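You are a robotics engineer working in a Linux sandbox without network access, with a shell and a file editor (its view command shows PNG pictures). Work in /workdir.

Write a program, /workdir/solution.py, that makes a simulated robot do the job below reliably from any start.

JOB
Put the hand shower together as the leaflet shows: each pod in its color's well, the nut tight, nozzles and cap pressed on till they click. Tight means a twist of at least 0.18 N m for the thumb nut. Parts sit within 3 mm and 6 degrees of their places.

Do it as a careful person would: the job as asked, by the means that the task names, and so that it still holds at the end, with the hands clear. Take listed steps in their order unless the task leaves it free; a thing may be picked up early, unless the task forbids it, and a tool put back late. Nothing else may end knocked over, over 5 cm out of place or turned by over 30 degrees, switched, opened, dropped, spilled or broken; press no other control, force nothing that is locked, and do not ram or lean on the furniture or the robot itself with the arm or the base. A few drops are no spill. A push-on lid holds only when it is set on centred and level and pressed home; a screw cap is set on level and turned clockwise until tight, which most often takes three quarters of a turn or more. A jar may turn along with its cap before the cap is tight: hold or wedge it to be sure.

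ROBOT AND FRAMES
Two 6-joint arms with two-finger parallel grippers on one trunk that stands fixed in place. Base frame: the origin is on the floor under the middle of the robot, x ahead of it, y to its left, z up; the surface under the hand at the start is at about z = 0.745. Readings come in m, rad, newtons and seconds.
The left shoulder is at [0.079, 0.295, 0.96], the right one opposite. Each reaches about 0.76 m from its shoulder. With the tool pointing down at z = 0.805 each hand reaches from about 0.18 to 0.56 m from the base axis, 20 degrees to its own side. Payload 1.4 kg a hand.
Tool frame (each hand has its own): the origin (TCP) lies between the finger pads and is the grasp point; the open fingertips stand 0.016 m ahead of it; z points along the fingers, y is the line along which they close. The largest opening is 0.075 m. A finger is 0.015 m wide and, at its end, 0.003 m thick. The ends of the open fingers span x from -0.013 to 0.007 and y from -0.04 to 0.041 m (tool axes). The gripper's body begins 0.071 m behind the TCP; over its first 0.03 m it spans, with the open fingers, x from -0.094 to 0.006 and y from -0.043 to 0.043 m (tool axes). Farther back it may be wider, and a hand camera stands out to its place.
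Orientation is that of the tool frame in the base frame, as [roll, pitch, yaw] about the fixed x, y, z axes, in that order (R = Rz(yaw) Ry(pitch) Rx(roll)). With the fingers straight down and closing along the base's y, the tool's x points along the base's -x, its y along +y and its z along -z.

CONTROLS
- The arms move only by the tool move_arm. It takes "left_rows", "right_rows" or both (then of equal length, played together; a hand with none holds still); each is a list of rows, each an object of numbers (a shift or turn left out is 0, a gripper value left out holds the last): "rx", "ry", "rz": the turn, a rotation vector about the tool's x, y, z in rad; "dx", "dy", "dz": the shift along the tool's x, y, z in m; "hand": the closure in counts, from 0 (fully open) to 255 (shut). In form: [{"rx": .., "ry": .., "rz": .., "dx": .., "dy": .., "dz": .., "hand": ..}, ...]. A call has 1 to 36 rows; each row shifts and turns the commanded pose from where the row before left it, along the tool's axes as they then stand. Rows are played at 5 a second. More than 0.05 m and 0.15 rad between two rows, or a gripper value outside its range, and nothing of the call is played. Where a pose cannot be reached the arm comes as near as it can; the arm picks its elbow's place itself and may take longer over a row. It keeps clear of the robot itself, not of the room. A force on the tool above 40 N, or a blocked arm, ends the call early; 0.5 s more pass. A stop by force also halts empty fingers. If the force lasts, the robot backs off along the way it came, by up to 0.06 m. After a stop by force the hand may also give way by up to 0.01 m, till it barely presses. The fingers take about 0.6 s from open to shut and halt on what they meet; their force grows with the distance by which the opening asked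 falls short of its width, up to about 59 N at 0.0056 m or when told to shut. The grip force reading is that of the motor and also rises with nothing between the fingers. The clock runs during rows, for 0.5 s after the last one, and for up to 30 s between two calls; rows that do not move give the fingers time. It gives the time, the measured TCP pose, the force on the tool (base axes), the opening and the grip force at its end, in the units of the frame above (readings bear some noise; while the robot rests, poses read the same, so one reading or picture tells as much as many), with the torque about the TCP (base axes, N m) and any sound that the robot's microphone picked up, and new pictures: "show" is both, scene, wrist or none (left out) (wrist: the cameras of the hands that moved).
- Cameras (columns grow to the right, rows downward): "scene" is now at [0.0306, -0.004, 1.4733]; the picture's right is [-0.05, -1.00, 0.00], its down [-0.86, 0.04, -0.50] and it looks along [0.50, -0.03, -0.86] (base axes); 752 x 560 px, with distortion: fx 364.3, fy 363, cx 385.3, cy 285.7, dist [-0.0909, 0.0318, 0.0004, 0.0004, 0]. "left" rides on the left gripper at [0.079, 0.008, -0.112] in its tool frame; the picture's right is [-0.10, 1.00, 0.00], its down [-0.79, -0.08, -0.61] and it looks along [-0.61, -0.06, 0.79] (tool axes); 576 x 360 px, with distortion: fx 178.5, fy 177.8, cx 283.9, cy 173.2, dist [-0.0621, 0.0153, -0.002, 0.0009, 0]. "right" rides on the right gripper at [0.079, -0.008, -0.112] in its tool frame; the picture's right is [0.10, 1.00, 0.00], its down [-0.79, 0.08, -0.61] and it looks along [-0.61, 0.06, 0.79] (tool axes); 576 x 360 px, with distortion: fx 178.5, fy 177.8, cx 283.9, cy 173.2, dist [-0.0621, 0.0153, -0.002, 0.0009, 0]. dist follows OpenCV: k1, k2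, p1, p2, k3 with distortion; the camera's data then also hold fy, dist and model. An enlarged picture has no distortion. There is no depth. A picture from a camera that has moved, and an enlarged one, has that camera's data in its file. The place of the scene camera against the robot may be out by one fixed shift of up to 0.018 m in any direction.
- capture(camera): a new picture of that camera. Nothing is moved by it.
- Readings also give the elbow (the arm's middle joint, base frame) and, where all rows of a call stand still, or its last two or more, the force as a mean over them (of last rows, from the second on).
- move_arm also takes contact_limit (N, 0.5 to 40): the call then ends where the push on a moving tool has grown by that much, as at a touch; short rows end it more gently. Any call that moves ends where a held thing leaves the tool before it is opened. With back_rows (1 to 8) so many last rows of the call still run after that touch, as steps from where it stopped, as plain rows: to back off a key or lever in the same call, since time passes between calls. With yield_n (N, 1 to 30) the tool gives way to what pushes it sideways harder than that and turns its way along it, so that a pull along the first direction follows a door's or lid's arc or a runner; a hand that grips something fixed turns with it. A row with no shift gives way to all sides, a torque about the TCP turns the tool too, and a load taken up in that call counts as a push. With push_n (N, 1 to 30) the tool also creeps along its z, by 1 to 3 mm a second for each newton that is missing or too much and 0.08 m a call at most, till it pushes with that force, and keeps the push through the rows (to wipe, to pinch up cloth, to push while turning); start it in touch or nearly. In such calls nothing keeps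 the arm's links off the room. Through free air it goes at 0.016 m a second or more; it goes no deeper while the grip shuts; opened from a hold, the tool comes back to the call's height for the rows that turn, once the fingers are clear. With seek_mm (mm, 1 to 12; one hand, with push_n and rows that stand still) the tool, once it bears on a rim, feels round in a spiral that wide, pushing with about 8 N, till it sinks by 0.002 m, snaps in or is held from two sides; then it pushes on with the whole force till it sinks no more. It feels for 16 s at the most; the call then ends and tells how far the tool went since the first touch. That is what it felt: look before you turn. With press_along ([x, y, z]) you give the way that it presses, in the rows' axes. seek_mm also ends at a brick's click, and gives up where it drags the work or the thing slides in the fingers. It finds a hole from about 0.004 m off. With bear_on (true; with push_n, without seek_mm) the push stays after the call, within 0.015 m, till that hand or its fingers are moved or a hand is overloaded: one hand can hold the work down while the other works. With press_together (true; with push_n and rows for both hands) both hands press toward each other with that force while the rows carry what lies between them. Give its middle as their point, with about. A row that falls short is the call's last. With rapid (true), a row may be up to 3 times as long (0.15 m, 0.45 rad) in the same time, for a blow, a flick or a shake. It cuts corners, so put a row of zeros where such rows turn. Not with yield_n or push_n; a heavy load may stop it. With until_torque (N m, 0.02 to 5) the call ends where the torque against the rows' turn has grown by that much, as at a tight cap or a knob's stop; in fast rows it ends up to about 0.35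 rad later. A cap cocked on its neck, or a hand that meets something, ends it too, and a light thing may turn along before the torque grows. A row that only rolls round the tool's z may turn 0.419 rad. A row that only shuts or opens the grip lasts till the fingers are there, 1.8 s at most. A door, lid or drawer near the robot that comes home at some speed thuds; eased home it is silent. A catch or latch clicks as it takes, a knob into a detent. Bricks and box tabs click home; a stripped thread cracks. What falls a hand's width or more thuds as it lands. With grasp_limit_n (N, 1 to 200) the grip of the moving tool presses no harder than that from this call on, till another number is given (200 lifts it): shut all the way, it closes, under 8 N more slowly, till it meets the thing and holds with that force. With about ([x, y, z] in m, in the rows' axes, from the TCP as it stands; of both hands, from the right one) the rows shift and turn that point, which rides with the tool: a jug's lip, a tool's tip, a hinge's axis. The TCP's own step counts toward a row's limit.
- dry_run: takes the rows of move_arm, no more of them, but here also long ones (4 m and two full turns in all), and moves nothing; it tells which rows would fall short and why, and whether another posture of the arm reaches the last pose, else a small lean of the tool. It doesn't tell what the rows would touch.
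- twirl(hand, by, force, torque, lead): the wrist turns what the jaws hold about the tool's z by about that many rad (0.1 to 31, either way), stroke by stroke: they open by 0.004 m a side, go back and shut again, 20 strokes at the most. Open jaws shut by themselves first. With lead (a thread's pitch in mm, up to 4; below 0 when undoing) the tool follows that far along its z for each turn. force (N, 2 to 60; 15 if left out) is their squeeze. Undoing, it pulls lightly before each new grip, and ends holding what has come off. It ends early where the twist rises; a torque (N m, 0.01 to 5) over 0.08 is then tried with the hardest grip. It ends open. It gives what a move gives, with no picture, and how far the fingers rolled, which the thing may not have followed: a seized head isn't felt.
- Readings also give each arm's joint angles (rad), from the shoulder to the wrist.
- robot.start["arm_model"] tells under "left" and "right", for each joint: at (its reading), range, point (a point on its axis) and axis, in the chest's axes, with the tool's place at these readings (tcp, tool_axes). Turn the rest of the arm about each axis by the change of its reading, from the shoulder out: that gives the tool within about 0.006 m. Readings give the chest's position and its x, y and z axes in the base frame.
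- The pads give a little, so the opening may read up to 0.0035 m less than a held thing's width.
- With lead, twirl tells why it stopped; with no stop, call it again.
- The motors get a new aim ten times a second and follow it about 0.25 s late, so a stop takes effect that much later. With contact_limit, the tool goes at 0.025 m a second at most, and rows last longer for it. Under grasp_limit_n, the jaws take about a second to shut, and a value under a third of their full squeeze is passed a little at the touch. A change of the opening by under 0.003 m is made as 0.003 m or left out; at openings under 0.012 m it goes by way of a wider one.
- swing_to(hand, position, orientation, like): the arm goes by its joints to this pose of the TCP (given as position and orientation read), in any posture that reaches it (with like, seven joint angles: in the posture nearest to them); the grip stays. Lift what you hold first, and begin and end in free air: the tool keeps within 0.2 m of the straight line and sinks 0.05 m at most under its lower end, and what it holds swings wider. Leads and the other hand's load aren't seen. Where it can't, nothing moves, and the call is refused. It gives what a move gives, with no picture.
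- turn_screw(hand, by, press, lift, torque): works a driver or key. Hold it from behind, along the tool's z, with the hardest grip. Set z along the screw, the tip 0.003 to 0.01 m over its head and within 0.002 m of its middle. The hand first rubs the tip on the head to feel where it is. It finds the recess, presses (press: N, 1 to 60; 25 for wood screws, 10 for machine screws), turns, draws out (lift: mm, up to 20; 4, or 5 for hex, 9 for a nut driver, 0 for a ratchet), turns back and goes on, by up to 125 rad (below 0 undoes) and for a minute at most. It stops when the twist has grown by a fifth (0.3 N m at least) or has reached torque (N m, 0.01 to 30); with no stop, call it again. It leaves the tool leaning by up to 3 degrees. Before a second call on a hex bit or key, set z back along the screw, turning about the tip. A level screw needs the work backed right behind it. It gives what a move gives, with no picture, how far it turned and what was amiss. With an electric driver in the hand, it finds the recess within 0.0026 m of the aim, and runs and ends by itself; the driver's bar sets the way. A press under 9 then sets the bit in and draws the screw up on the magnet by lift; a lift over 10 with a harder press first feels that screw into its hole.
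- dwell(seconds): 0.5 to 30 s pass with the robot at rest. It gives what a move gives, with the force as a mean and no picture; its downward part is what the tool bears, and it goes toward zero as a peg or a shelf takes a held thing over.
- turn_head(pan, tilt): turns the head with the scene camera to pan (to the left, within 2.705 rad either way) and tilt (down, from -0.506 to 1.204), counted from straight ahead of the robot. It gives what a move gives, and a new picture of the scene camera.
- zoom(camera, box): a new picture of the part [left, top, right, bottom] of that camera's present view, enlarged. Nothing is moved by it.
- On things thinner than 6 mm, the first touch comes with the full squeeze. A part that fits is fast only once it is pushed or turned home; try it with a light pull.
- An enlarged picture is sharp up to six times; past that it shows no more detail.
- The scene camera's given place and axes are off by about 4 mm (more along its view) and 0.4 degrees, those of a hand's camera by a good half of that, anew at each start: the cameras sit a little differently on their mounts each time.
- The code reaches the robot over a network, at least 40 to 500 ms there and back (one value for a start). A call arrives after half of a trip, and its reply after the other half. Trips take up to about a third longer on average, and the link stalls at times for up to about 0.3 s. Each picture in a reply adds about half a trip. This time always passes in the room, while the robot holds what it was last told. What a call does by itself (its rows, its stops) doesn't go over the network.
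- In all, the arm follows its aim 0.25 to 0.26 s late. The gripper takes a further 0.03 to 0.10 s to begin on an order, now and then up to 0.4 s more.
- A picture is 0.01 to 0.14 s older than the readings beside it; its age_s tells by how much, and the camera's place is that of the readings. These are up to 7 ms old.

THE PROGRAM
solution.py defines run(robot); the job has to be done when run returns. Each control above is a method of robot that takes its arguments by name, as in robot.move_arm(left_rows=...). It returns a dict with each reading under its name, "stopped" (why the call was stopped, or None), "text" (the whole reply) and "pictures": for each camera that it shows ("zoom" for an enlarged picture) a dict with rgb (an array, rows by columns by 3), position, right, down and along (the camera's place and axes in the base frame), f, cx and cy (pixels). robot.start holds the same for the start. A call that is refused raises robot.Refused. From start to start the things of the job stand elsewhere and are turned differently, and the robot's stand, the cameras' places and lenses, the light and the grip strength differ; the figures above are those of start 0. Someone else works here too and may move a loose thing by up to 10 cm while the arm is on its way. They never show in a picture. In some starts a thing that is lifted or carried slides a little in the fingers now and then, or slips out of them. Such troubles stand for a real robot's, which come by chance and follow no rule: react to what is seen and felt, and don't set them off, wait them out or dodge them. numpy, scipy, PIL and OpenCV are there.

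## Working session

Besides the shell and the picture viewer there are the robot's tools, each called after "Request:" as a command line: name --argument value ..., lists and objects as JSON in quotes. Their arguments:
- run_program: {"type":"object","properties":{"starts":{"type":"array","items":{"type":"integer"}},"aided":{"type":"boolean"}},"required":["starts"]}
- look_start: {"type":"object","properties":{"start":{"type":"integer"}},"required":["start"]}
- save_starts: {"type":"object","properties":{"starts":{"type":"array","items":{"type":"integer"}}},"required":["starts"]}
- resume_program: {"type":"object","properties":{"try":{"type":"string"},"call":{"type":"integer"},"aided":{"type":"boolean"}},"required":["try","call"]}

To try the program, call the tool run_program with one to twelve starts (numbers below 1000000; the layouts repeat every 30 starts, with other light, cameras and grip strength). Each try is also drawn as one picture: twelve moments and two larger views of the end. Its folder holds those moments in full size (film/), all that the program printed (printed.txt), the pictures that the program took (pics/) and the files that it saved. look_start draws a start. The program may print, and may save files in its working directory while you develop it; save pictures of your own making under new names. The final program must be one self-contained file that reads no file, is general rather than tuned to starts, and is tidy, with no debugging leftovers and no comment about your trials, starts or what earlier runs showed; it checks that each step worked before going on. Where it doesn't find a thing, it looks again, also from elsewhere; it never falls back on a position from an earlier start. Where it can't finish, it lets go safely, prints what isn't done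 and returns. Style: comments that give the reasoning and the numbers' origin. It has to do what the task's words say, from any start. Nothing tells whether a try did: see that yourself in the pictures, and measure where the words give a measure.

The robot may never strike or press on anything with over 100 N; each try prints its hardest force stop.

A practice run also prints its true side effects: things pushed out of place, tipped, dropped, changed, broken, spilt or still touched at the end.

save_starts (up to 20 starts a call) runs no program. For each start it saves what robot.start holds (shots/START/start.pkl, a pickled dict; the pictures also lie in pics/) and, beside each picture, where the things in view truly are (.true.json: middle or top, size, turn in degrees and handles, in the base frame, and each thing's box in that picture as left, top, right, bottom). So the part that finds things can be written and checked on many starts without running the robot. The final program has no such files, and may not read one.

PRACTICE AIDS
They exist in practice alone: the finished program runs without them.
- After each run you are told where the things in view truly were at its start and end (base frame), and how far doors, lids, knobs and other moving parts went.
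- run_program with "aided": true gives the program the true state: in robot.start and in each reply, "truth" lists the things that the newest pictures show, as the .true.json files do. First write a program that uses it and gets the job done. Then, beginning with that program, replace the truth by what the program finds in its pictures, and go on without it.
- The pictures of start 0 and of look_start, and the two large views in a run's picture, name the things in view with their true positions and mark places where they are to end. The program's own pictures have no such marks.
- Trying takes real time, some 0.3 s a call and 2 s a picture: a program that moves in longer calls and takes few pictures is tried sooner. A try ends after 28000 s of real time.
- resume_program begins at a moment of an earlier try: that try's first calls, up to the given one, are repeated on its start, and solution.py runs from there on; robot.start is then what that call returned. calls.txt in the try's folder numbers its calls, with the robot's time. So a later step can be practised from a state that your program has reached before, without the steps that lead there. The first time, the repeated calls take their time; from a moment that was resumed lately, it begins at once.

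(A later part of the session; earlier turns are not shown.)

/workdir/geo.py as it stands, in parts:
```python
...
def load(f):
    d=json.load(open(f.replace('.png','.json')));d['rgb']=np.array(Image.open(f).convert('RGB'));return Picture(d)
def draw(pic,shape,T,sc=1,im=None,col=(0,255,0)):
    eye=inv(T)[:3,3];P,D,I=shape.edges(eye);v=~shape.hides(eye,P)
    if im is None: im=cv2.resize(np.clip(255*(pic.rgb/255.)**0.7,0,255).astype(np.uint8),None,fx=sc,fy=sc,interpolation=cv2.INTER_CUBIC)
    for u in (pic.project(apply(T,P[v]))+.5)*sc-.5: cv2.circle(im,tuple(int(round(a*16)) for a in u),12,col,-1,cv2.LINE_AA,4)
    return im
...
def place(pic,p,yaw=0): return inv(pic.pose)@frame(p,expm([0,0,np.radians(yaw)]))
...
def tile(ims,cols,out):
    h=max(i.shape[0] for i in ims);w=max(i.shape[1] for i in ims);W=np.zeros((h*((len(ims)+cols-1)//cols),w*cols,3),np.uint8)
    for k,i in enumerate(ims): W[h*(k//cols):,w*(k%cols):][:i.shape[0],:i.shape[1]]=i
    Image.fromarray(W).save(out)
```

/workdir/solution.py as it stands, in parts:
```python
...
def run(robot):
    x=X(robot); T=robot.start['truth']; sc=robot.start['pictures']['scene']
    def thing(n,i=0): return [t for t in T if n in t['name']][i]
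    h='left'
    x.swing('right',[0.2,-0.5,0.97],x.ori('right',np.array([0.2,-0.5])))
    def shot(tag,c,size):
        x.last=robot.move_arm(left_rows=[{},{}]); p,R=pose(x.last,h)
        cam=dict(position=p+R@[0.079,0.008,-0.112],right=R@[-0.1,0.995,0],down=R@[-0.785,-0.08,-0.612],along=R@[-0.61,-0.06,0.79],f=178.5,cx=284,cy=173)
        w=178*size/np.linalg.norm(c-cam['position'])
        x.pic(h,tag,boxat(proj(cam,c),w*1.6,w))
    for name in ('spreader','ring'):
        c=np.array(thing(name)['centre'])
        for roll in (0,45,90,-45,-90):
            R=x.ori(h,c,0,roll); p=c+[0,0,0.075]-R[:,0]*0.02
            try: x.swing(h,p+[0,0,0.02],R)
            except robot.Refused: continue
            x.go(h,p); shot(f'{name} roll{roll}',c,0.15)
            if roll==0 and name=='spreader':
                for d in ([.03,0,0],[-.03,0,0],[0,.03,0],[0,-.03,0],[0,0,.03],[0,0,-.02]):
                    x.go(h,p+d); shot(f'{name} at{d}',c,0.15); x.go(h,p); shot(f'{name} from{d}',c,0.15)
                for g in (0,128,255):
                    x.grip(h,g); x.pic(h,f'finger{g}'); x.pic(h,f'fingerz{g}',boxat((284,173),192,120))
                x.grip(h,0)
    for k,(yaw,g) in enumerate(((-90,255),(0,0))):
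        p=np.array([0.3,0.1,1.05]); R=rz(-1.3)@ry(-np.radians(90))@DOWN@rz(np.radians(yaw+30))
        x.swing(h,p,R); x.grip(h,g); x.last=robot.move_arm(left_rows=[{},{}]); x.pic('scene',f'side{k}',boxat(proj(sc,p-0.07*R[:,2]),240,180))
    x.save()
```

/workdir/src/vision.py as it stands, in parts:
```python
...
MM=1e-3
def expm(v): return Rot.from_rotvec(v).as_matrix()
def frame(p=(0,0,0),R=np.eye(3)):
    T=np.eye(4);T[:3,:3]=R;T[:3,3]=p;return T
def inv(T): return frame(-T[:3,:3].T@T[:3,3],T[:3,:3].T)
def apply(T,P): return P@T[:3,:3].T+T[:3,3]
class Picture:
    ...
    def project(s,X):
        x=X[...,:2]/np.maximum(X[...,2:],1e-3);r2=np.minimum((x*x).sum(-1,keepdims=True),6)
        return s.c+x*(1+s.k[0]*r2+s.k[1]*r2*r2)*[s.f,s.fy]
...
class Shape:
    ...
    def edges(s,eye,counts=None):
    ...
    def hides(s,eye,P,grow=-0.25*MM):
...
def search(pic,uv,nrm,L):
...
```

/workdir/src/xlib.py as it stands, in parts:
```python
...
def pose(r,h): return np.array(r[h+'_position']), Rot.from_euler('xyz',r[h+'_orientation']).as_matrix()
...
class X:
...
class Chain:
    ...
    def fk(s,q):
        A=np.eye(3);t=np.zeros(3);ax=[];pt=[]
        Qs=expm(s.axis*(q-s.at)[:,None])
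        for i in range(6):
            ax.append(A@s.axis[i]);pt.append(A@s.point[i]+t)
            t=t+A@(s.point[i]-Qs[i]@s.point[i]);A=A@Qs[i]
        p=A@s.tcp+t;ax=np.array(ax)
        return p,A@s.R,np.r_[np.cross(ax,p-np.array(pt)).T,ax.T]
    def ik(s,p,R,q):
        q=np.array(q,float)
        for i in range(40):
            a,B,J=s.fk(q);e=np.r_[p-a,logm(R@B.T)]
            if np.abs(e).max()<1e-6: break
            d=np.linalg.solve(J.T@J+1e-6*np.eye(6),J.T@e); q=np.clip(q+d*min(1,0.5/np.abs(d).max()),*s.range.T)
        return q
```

```bash
cd /workdir; cat > /tmp/e.py <<'EOF'
from geo import *
def spreader(R=44.5,d=36,dr=2.2,a0=0):
    return Shape([(0,0,6.2,R,0,3),(0,0,6.2,9.6,0,17)],[(0,0,R,3),(0,0,9.6,17),(0,0,6.2,17),(0,0,9.6,3)],walls=[(0,0,9.6,3,17)])
ring=lambda R=55,Ri=45.5:Shape([(0,0,Ri,R,5,19),(0,0,Ri,49.5,0,19)],[(0,0,R,19),(0,0,Ri,19),(0,0,R,5),(0,0,Ri,0)])
def fit(pic,sh,T,Ls=(16,10,6,4,3,2,2)):
    dark=cv2.dilate((pic.rgb.max(2)<55).astype(np.uint8)&(np.ptp(pic.rgb,axis=2)<12),np.ones((9,9)))
    for L in Ls:
        eye=inv(T)[:3,3];P,D,I=sh.edges(eye);v=~sh.hides(eye,P);P,D=P[v],D[v]
        uv=pic.project(apply(T,P));t=pic.project(apply(T,P+1e-4*D))-uv;t/=np.linalg.norm(t,axis=1)[:,None];n=np.c_[t[:,1],-t[:,0]]
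        o,g=search(pic,uv,n,L);v=(g>0.02)&(uv>3).all(1)&(uv<(pic.w-3,pic.h-3)).all(1)
        u=np.clip(uv.astype(int),0,(pic.w-1,pic.h-1));v&=dark[u[:,1],u[:,0]]==0
        m=uv+o[:,None]*n
        mk=lambda x:T@frame(x[:3]*MM,expm(np.r_[x[3:],0]*0.02))
        r=least_squares(lambda x:np.r_[((pic.project(apply(mk(x),P))-m)*n).sum(1)[v],0.01*x],np.zeros(5),loss='cauchy',f_scale=L/5);T=mk(r.x)
    return T,np.mean(np.abs(r.fun)<0.7)
for st in (5,9):
  L=pickle.load(open(f'runs/008_start{st}/log.pkl','rb'));ims=[]
  tr={t['name'].split()[0]:np.array(t['centre']) for e in L for t in e['truth']}
  for e in L:
    name=e['tag'].split()[0]
    if name not in('spreader','ring'): continue
    pic=Picture(e['pic']);c=tr['spacer' if name=='ring' else name].copy();c[2]=0.745;sh=ring() if name=='ring' else spreader()
    hsv=cv2.cvtColor(pic.rgb,cv2.COLOR_RGB2HSV);m=((hsv[...,1]>90)&(np.abs(hsv[...,0].astype(int)-(110 if name=='ring' else 25))<8)).astype(np.float32)
    m=cv2.blur(m,(5,5))-0.3;T0=place(pic,c);best=None
    for dx in range(-30,31,2):
      for dy in range(-30,31,2):
        T=T0@frame([dx*MM,dy*MM,0]);a=np.arange(60)*np.pi/30
        S=lambda r,z:cv2.remap(m,*pic.project(apply(T,np.c_[r*np.cos(a),r*np.sin(a),z+0*a]*MM)).astype(np.float32).T[:,None],cv2.INTER_LINEAR).sum()
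        s=S(50,19)-S(62,19)*.5 if name=='ring' else S(42,3)-S(48,3)
        if best is None or s>best[0]: best=(s,T)
    T,q=fit(pic,sh,best[1]);W=pic.pose@T
    # error: true = Q*read
    Q=Rot.align_vectors([[0,0,1]],[W[:3,2]])[0];tcp=np.array(e['state']['left_position'])
    dp=c+Q.apply(tcp-W[:3,3])-tcp;az=np.arctan2(tcp[1]-.3,tcp[0]-.06);Z=expm([0,0,-az])
    print(st,e['tag'].ljust(30),'tcp err(rad,tan,z)',np.round(Z@dp*1e3,1),'tilt',np.round(Z@np.degrees(Q.as_rotvec()),2)[:2],round(q,2),np.round(e['state']['left_joint angles'],2)[[0,1,3,4,6]]);ims.append(draw(pic,sh,T))
  tile([cv2.resize(i,None,fx=.7,fy=.7) for i in ims[:1]+ims[12:19]],4,'v/a.png')
tile([e['pic']['rgb'] for e in L if 'finger' in e['tag']][1::2]+[e['pic']['rgb'] for e in L if 'finger' in e['tag']][:1]+[e['pic']['rgb'] for e in L if 'side' in e['tag']],2,'v/b.png')
EOF
./py /tmp/e.py
```

```text
5 spreader roll0                 tcp err(rad,tan,z) [-2.5  1.3  0.2] tilt [ 0.05 -0.24] 0.94 [0.08 0.56 1.69 0.88 0.01]
5 spreader at[0.03, 0, 0]        tcp err(rad,tan,z) [-1.9  0.5  0.4] tilt [ 0.08 -0.24] 0.97 [0.08 0.66 1.54 0.93 0.01]
5 spreader from[0.03, 0, 0]      tcp err(rad,tan,z) [-2.5  1.1 -0.3] tilt [ 0.09 -0.17] 0.96 [0.08 0.59 1.7  0.88 0.01]
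5 spreader at[-0.03, 0, 0]       tcp err(rad,tan,z) [-2.6  0.4 -0.4] tilt [ 0.31 -0.3 ] 0.91 [0.09 0.5  1.85 0.82 0.01]
5 spreader from[-0.03, 0, 0]     tcp err(rad,tan,z) [-1.7 -0.5  0.4] tilt [ 0.17 -0.3 ] 0.97 [0.09 0.55 1.72 0.86 0.01]
5 spreader at[0, 0.03, 0]        tcp err(rad,tan,z) [-2.4 -0.8  0.5] tilt [ 0.15 -0.38] 0.96 [ 0.01  0.55  1.72  0.86 -0.06]
5 spreader from[0, 0.03, 0]      tcp err(rad,tan,z) [-1.7  1.   0.3] tilt [ 0.16 -0.34] 0.97 [ 0.08  0.56  1.71  0.86 -0.01]
5 spreader at[0, -0.03, 0]       tcp err(rad,tan,z) [-1.7  1.1  0.3] tilt [-0.01 -0.44] 0.97 [0.16 0.57 1.7  0.86 0.07]
5 spreader from[0, -0.03, 0]     tcp err(rad,tan,z) [-2.2 -0.2  0.2] tilt [ 0.06 -0.23] 0.97 [0.09 0.57 1.7  0.86 0.01]
5 spreader at[0, 0, 0.03]        tcp err(rad,tan,z) [-1.7 -0.6 -0.3] tilt [-0.02 -0.32] 0.96 [0.09 0.55 1.66 0.96 0.01]
5 spreader from[0, 0, 0.03]      tcp err(rad,tan,z) [-2.4  0.1  0.3] tilt [ 0.11 -0.15] 0.95 [0.09 0.56 1.7  0.88 0.01]
5 spreader at[0, 0, -0.02]       tcp err(rad,tan,z) [-2.4  0.4  0.3] tilt [ 0.15 -0.18] 0.95 [0.09 0.59 1.72 0.81 0.01]
5 spreader from[0, 0, -0.02]     tcp err(rad,tan,z) [-1.7  0.4 -0.7] tilt [ 0.03 -0.14] 0.93 [0.09 0.59 1.72 0.86 0.01]
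5 spreader roll45                tcp err(rad,tan,z) [-2.9 -2.   0.5] tilt [-0.02 -0.18] 0.95 [-0.04  0.51  1.78  0.84  0.65]
5 spreader roll90                tcp err(rad,tan,z) [-1.7 -3.9  0.6] tilt [-0.19 -0.12] 0.96 [-0.11  0.36  1.99  0.78  1.36]
5 spreader roll-45               tcp err(rad,tan,z) [-1.1  1.   0.5] tilt [ 0.18 -0.43] 0.92 [ 0.21  0.5   1.78  0.85 -0.65]
5 spreader roll-90               tcp err(rad,tan,z) [0.2 1.8 0.3] tilt [ 0.02 -0.54] 0.97 [ 0.28  0.36  1.99  0.78 -1.36]
5 ring roll0                     tcp err(rad,tan,z) [-3.9  2.5 -1.1] tilt [-0.3  -0.89] 0.82 [ 0.68  0.4   1.93  0.79 -0.01]
5 ring roll45                    tcp err(rad,tan,z) [-1.7  0.6 -1.2] tilt [0.31 0.56] 0.92 [0.55 0.35 2.01 0.76 0.64]
5 ring roll90                    tcp err(rad,tan,z) [-2.2 -4.4 -0.6] tilt [ 1.87 -0.17] 0.85 [0.46 0.22 2.19 0.72 1.34]
5 ring roll-45                   tcp err(rad,tan,z) [-2.1  5.6 -1.3] tilt [-0.87 -0.44] 0.85 [ 0.82  0.35  2.01  0.77 -0.64]
5 ring roll-90                   tcp err(rad,tan,z) [-0.6  3.2 -1.7] tilt [ 0.61 -0.41] 0.75 [ 0.91  0.22  2.19  0.72 -1.33]
9 spreader roll0                 tcp err(rad,tan,z) [ 2.1  4.3 -1.7] tilt [-0.44 -1.96] 0.96 [-0.19  0.48  1.81  0.83 -0.  ]
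9 spreader at[0.03, 0, 0]        tcp err(rad,tan,z) [ 2.4  5.3 -1.7] tilt [-0.44 -1.84] 0.96 [-0.18  0.58  1.68  0.87  0.01]
9 spreader from[0.03, 0, 0]      tcp err(rad,tan,z) [ 1.8  3.  -2.4] tilt [-0.49 -1.83] 0.96 [-0.18  0.52  1.81  0.83  0.01]
9 spreader at[-0.03, 0, 0]       tcp err(rad,tan,z) [ 1.9  1.5 -2.6] tilt [-0.29 -1.88] 0.93 [-0.2   0.42  1.96  0.78 -0.  ]
9 spreader from[-0.03, 0, 0]     tcp err(rad,tan,z) [ 2.   4.5 -1.9] tilt [-0.42 -2.07] 0.96 [-0.19  0.48  1.84  0.82 -0.  ]
9 spreader at[0, 0.03, 0]        tcp err(rad,tan,z) [ 1.5  3.2 -1.7] tilt [-0.38 -2.11] 0.92 [-0.26  0.5   1.8   0.83 -0.07]
9 spreader from[0, 0.03, 0]      tcp err(rad,tan,z) [ 2.2  4.5 -1.9] tilt [-0.46 -1.83] 0.95 [-0.19  0.5   1.81  0.83 -0.  ]
9 spreader at[0, -0.03, 0]       tcp err(rad,tan,z) [ 2.   3.6 -2.3] tilt [-0.39 -2.05] 0.94 [-0.11  0.5   1.83  0.82  0.08]
9 spreader from[0, -0.03, 0]     tcp err(rad,tan,z) [ 1.8  2.4 -2.3] tilt [-0.37 -2.06] 0.92 [-0.18  0.5   1.83  0.82  0.01]
9 spreader at[0, 0, 0.03]        tcp err(rad,tan,z) [ 1.8  2.3 -2.5] tilt [-0.44 -1.97] 0.97 [-0.18  0.46  1.78  0.92  0.01]
9 spreader from[0, 0, 0.03]      tcp err(rad,tan,z) [ 2.   2.9 -1.5] tilt [-0.37 -2.03] 0.96 [-0.18  0.48  1.81  0.83  0.01]
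9 spreader at[0, 0, -0.02]       tcp err(rad,tan,z) [ 2.2  3.  -1.8] tilt [-0.42 -1.92] 0.94 [-0.18  0.52  1.84  0.76  0.01]
9 spreader from[0, 0, -0.02]     tcp err(rad,tan,z) [ 2.2  2.4 -2.7] tilt [-0.46 -2.09] 0.93 [-0.18  0.52  1.84  0.82  0.01]
9 spreader roll45                tcp err(rad,tan,z) [-0.5  3.8 -1.4] tilt [-0.43 -1.84] 0.96 [-0.31  0.43  1.9   0.8   0.65]
9 spreader roll90                tcp err(rad,tan,z) [-1.8  2.2 -0.3] tilt [-0.79 -1.78] 0.96 [-0.39  0.29  2.09  0.74  1.36]
9 spreader roll-45               tcp err(rad,tan,z) [ 3.9  1.1 -1.4] tilt [-0.36 -2.03] 0.92 [-0.06  0.43  1.89  0.8  -0.65]
9 spreader roll-90               tcp err(rad,tan,z) [ 4.3 -1.  -0.7] tilt [-0.92 -2.26] 0.94 [ 0.02  0.3   2.09  0.74 -1.35]
9 ring roll0                     tcp err(rad,tan,z) [ 2.8 -1.4 -3.6] tilt [ 0.31 -1.61] 0.86 [ 0.49  0.74  1.37  1.01 -0.01]
9 ring roll45                    tcp err(rad,tan,z) [ 0.3  1.1 -2.9] tilt [ 0.23 -1.2 ] 0.82 [0.38 0.7  1.47 0.96 0.67]
9 ring roll90                    tcp err(rad,tan,z) [-1.8 -1.2 -1.5] tilt [-0.13 -1.48] 0.84 [0.32 0.54 1.72 0.87 1.4 ]
9 ring roll-45                   tcp err(rad,tan,z) [ 3.6 -2.8 -3.3] tilt [ 0.41 -2.25] 0.83 [ 0.59  0.68  1.48  0.96 -0.67]
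9 ring roll-90                   tcp err(rad,tan,z) [ 4.6 -4.8 -3.1] tilt [ 0.03 -1.82] 0.8 [ 0.65  0.54  1.73  0.86 -1.4 ]
```

View /workdir/v/a.png

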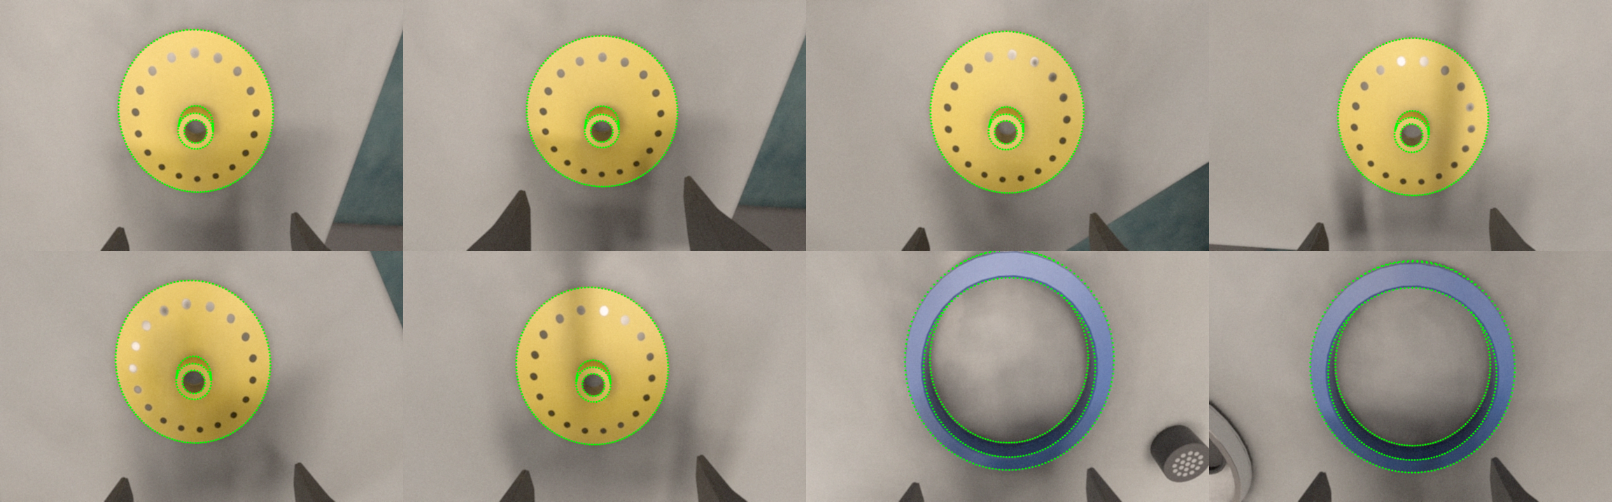

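View /workdir/v/b.png

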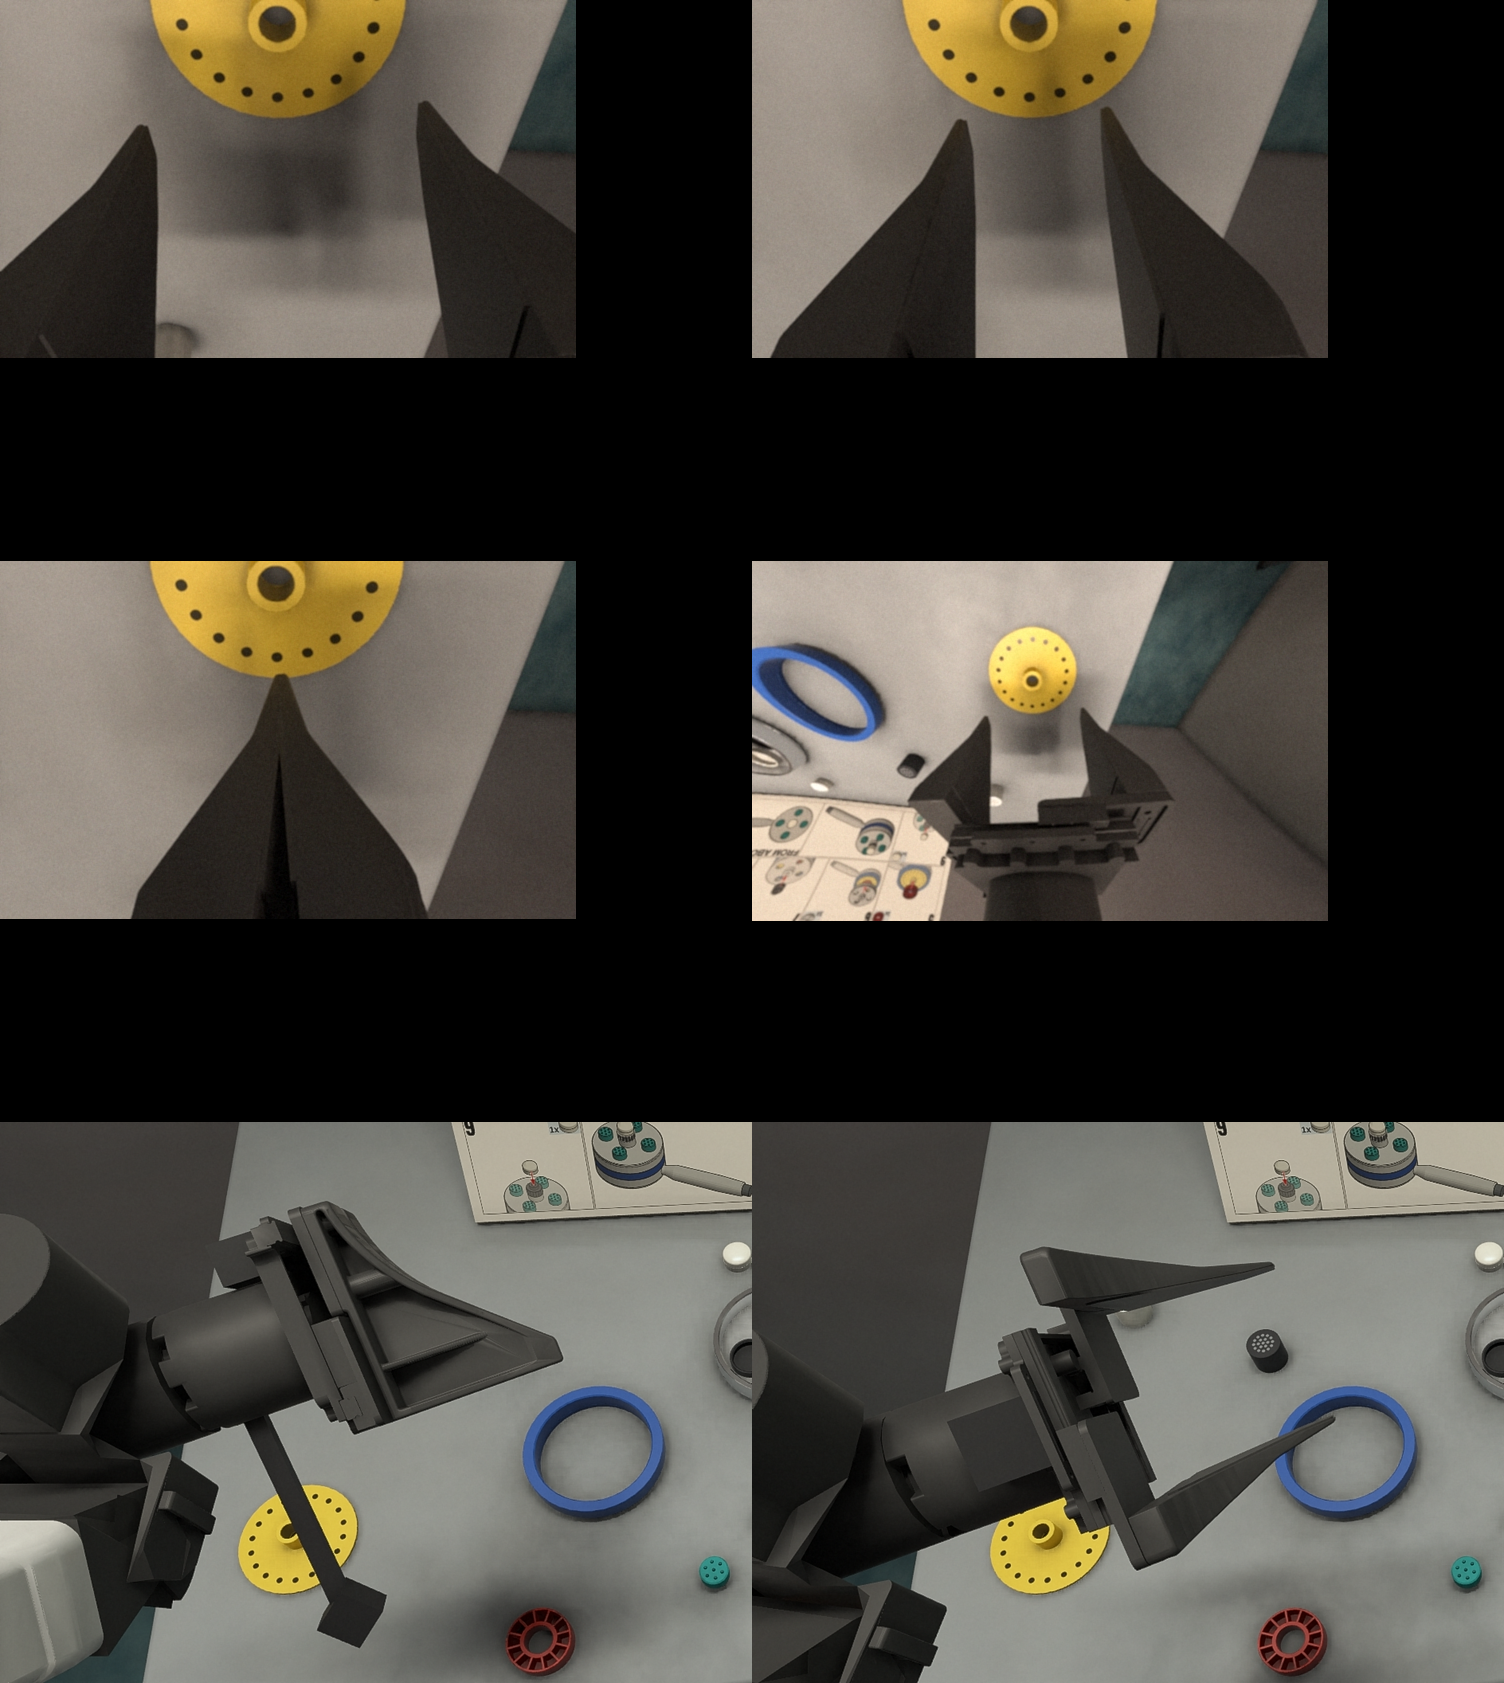

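```bash
cd /workdir
cat > /tmp/k.py <<'EOF'
from geo import *
import xlib as X
A=[];B=[]
for f,h,st in (('runs/008_start5','left',5),('runs/008_start9','left',9),('runs/006_start4','right',4)):
    s=pickle.load(open(f'shots/{st}/start.pkl','rb'));k=X.Chain(s['arm_model'][h],np.array(s['chest position']))
    for e in pickle.load(open(f+'/log.pkl','rb')):
        if st==4: continue
        r=e['state'];q=k.ik(*X.pose(r,h),np.array(r[h+'_joint angles'])[k.USED]);qc=k.ik(*e['cmd'][h],q);J=k.fk(q)[2]
        A.append(qc-q);B.append(-J.T@np.r_[r[h+'_force'],r[h+'_wrist_torque']])
        if 'at[' in e['tag'] or 'from' in e['tag']: print(e['tag'].ljust(30),np.round((qc-q)*1e3),np.round(B[-1],2)) if st==9 else 0
A=np.array(A);B=np.array(B)
for i in range(6): c=np.polyfit(A[:,i],B[:,i],1);print(i,c,np.std(B[:,i]-np.polyval(c,A[:,i])),A[:,i].std())
# fingers
for st in (5,9):
    s=pickle.load(open(f'shots/{st}/start.pkl','rb'));M=inv(frame(*X.pose(s,'left')))@Picture(s['pictures']['left']).pose;print(M[:3,3])
    L=[e for e in pickle.load(open(f'runs/008_start{st}/log.pkl','rb')) if 'fingerz' in e['tag']];print([e['state']['left_width'] for e in L])
pics=[Picture(e['pic']) for e in L]
def tri(obs):
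    def f(x): return np.concatenate([pics[i].project(apply(inv(M),np.array([x[0],sg*(L[i]['state']['left_width']*500+x[1])+x[3],x[2]])*MM))-uv for i,sg,uv in obs])
    r=least_squares(f,[0,0,0,0]);print(r.x.round(1),np.abs(r.fun).max().round(1))
tri([(0,-1,(148,126)),(0,1,(419,103)),(1,-1,(214,121)),(1,1,(350,108))])
tri([(0,-1,(141,125)),(0,1,(426,101)),(1,-1,(207,120)),(1,1,(357,107))])
tri([(0,-1,(156,158)),(0,1,(417,133)),(1,-1,(221,152)),(1,1,(349,138))])
tri([(0,-1,(93,186)),(0,1,(475,156)),(1,-1,(173,180)),(1,1,(392,163))])
tri([(1,-1,(27,338)),(1,1,(531,305)),(2,-1,(140,325)),(2,1,(415,315))])
EOF
./py /tmp/k.py
```

```text
spreader at[0.03, 0, 0]        [  5.  20. -19.  11.  -9.   5.] [ 0.06 -0.31 -1.06 -0.78 -0.08  0.05]
spreader from[0.03, 0, 0]      [ -4. -24.   9.  -6.  -8. -10.] [-0.01  0.37  1.41  1.01 -0.03 -0.02]
spreader at[-0.03, 0, 0]       [ -7. -24.  10.  -7.  -9. -12.] [-0.18  0.35  1.11  0.7   0.1  -0.07]
spreader from[-0.03, 0, 0]     [  4.  17. -13.   6.  -9.   4.] [ 0.23 -0.19 -1.08 -0.82 -0.2   0.09]
spreader at[0, 0.03, 0]        [ -5.  17. -14.   6. -10. -12.] [-0.09 -0.46 -1.45 -1.    0.03 -0.07]
spreader from[0, 0.03, 0]      [ 2. -4. 14. -5. -9.  5.] [-0.06  0.22  0.44  0.24  0.03  0.02]
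spreader at[0, -0.03, 0]       [  3. -18.  16. -11.  -6.   6.] [ 0.07  0.26  0.53  0.27 -0.09  0.1 ]
spreader from[0, -0.03, 0]     [ -3.  -3.  -7.  -2.  -8. -13.] [-0.16  0.09  0.13  0.05  0.11 -0.08]
spreader at[0, 0, 0.03]        [ -3. -17. -14.   8.  -8. -12.] [ 0.05 -0.2  -0.13  0.06 -0.03 -0.01]
spreader from[0, 0, 0.03]      [ -3.  18.   8.  -7.  -7. -10.] [ 0.05  0.35  0.37  0.05 -0.03 -0.02]
spreader at[0, 0, -0.02]       [ -3.  17.  11.  -9.  -7. -10.] [ 0.02  0.32 -0.03 -0.24 -0.01 -0.04]
spreader from[0, 0, -0.02]     [ -2. -22. -15.   7.  -6.  -9.] [ 0.15 -0.45 -0.25  0.1  -0.07 -0.  ]
0 [13.4001  0.0376] 0.1550593782423263 0.002971528326963177
1 [10.1422  0.0408] 0.3034419724167502 0.017127124288318342
2 [31.197   0.0317] 0.4133502298291503 0.012387392136664949
3 [-14.2628  -0.0413] 0.34724198542197793 0.009456128660780347
4 [ 0.3387 -0.0288] 0.10180643001476662 0.0051698085542065285
5 [3.0082 0.0097] 0.03256306745399025 0.008543225433132495
[ 0.0792  0.0084 -0.1123]
[0.075, 0.037, 0.0]
[ 0.0795  0.0074 -0.1121]
[0.0749, 0.0371, 0.0]
[ 5.7  0.5 13.1 -1.5] 0.8
[ 6.   2.5 13.3 -1.5] 0.3
[-2.3 -0.3  9.6 -1.4] 2.2
[  8.    6.9 -16.4  -1.2] 0.7
[ 10.8  22.3 -60.1  -1.6] 4.4
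```

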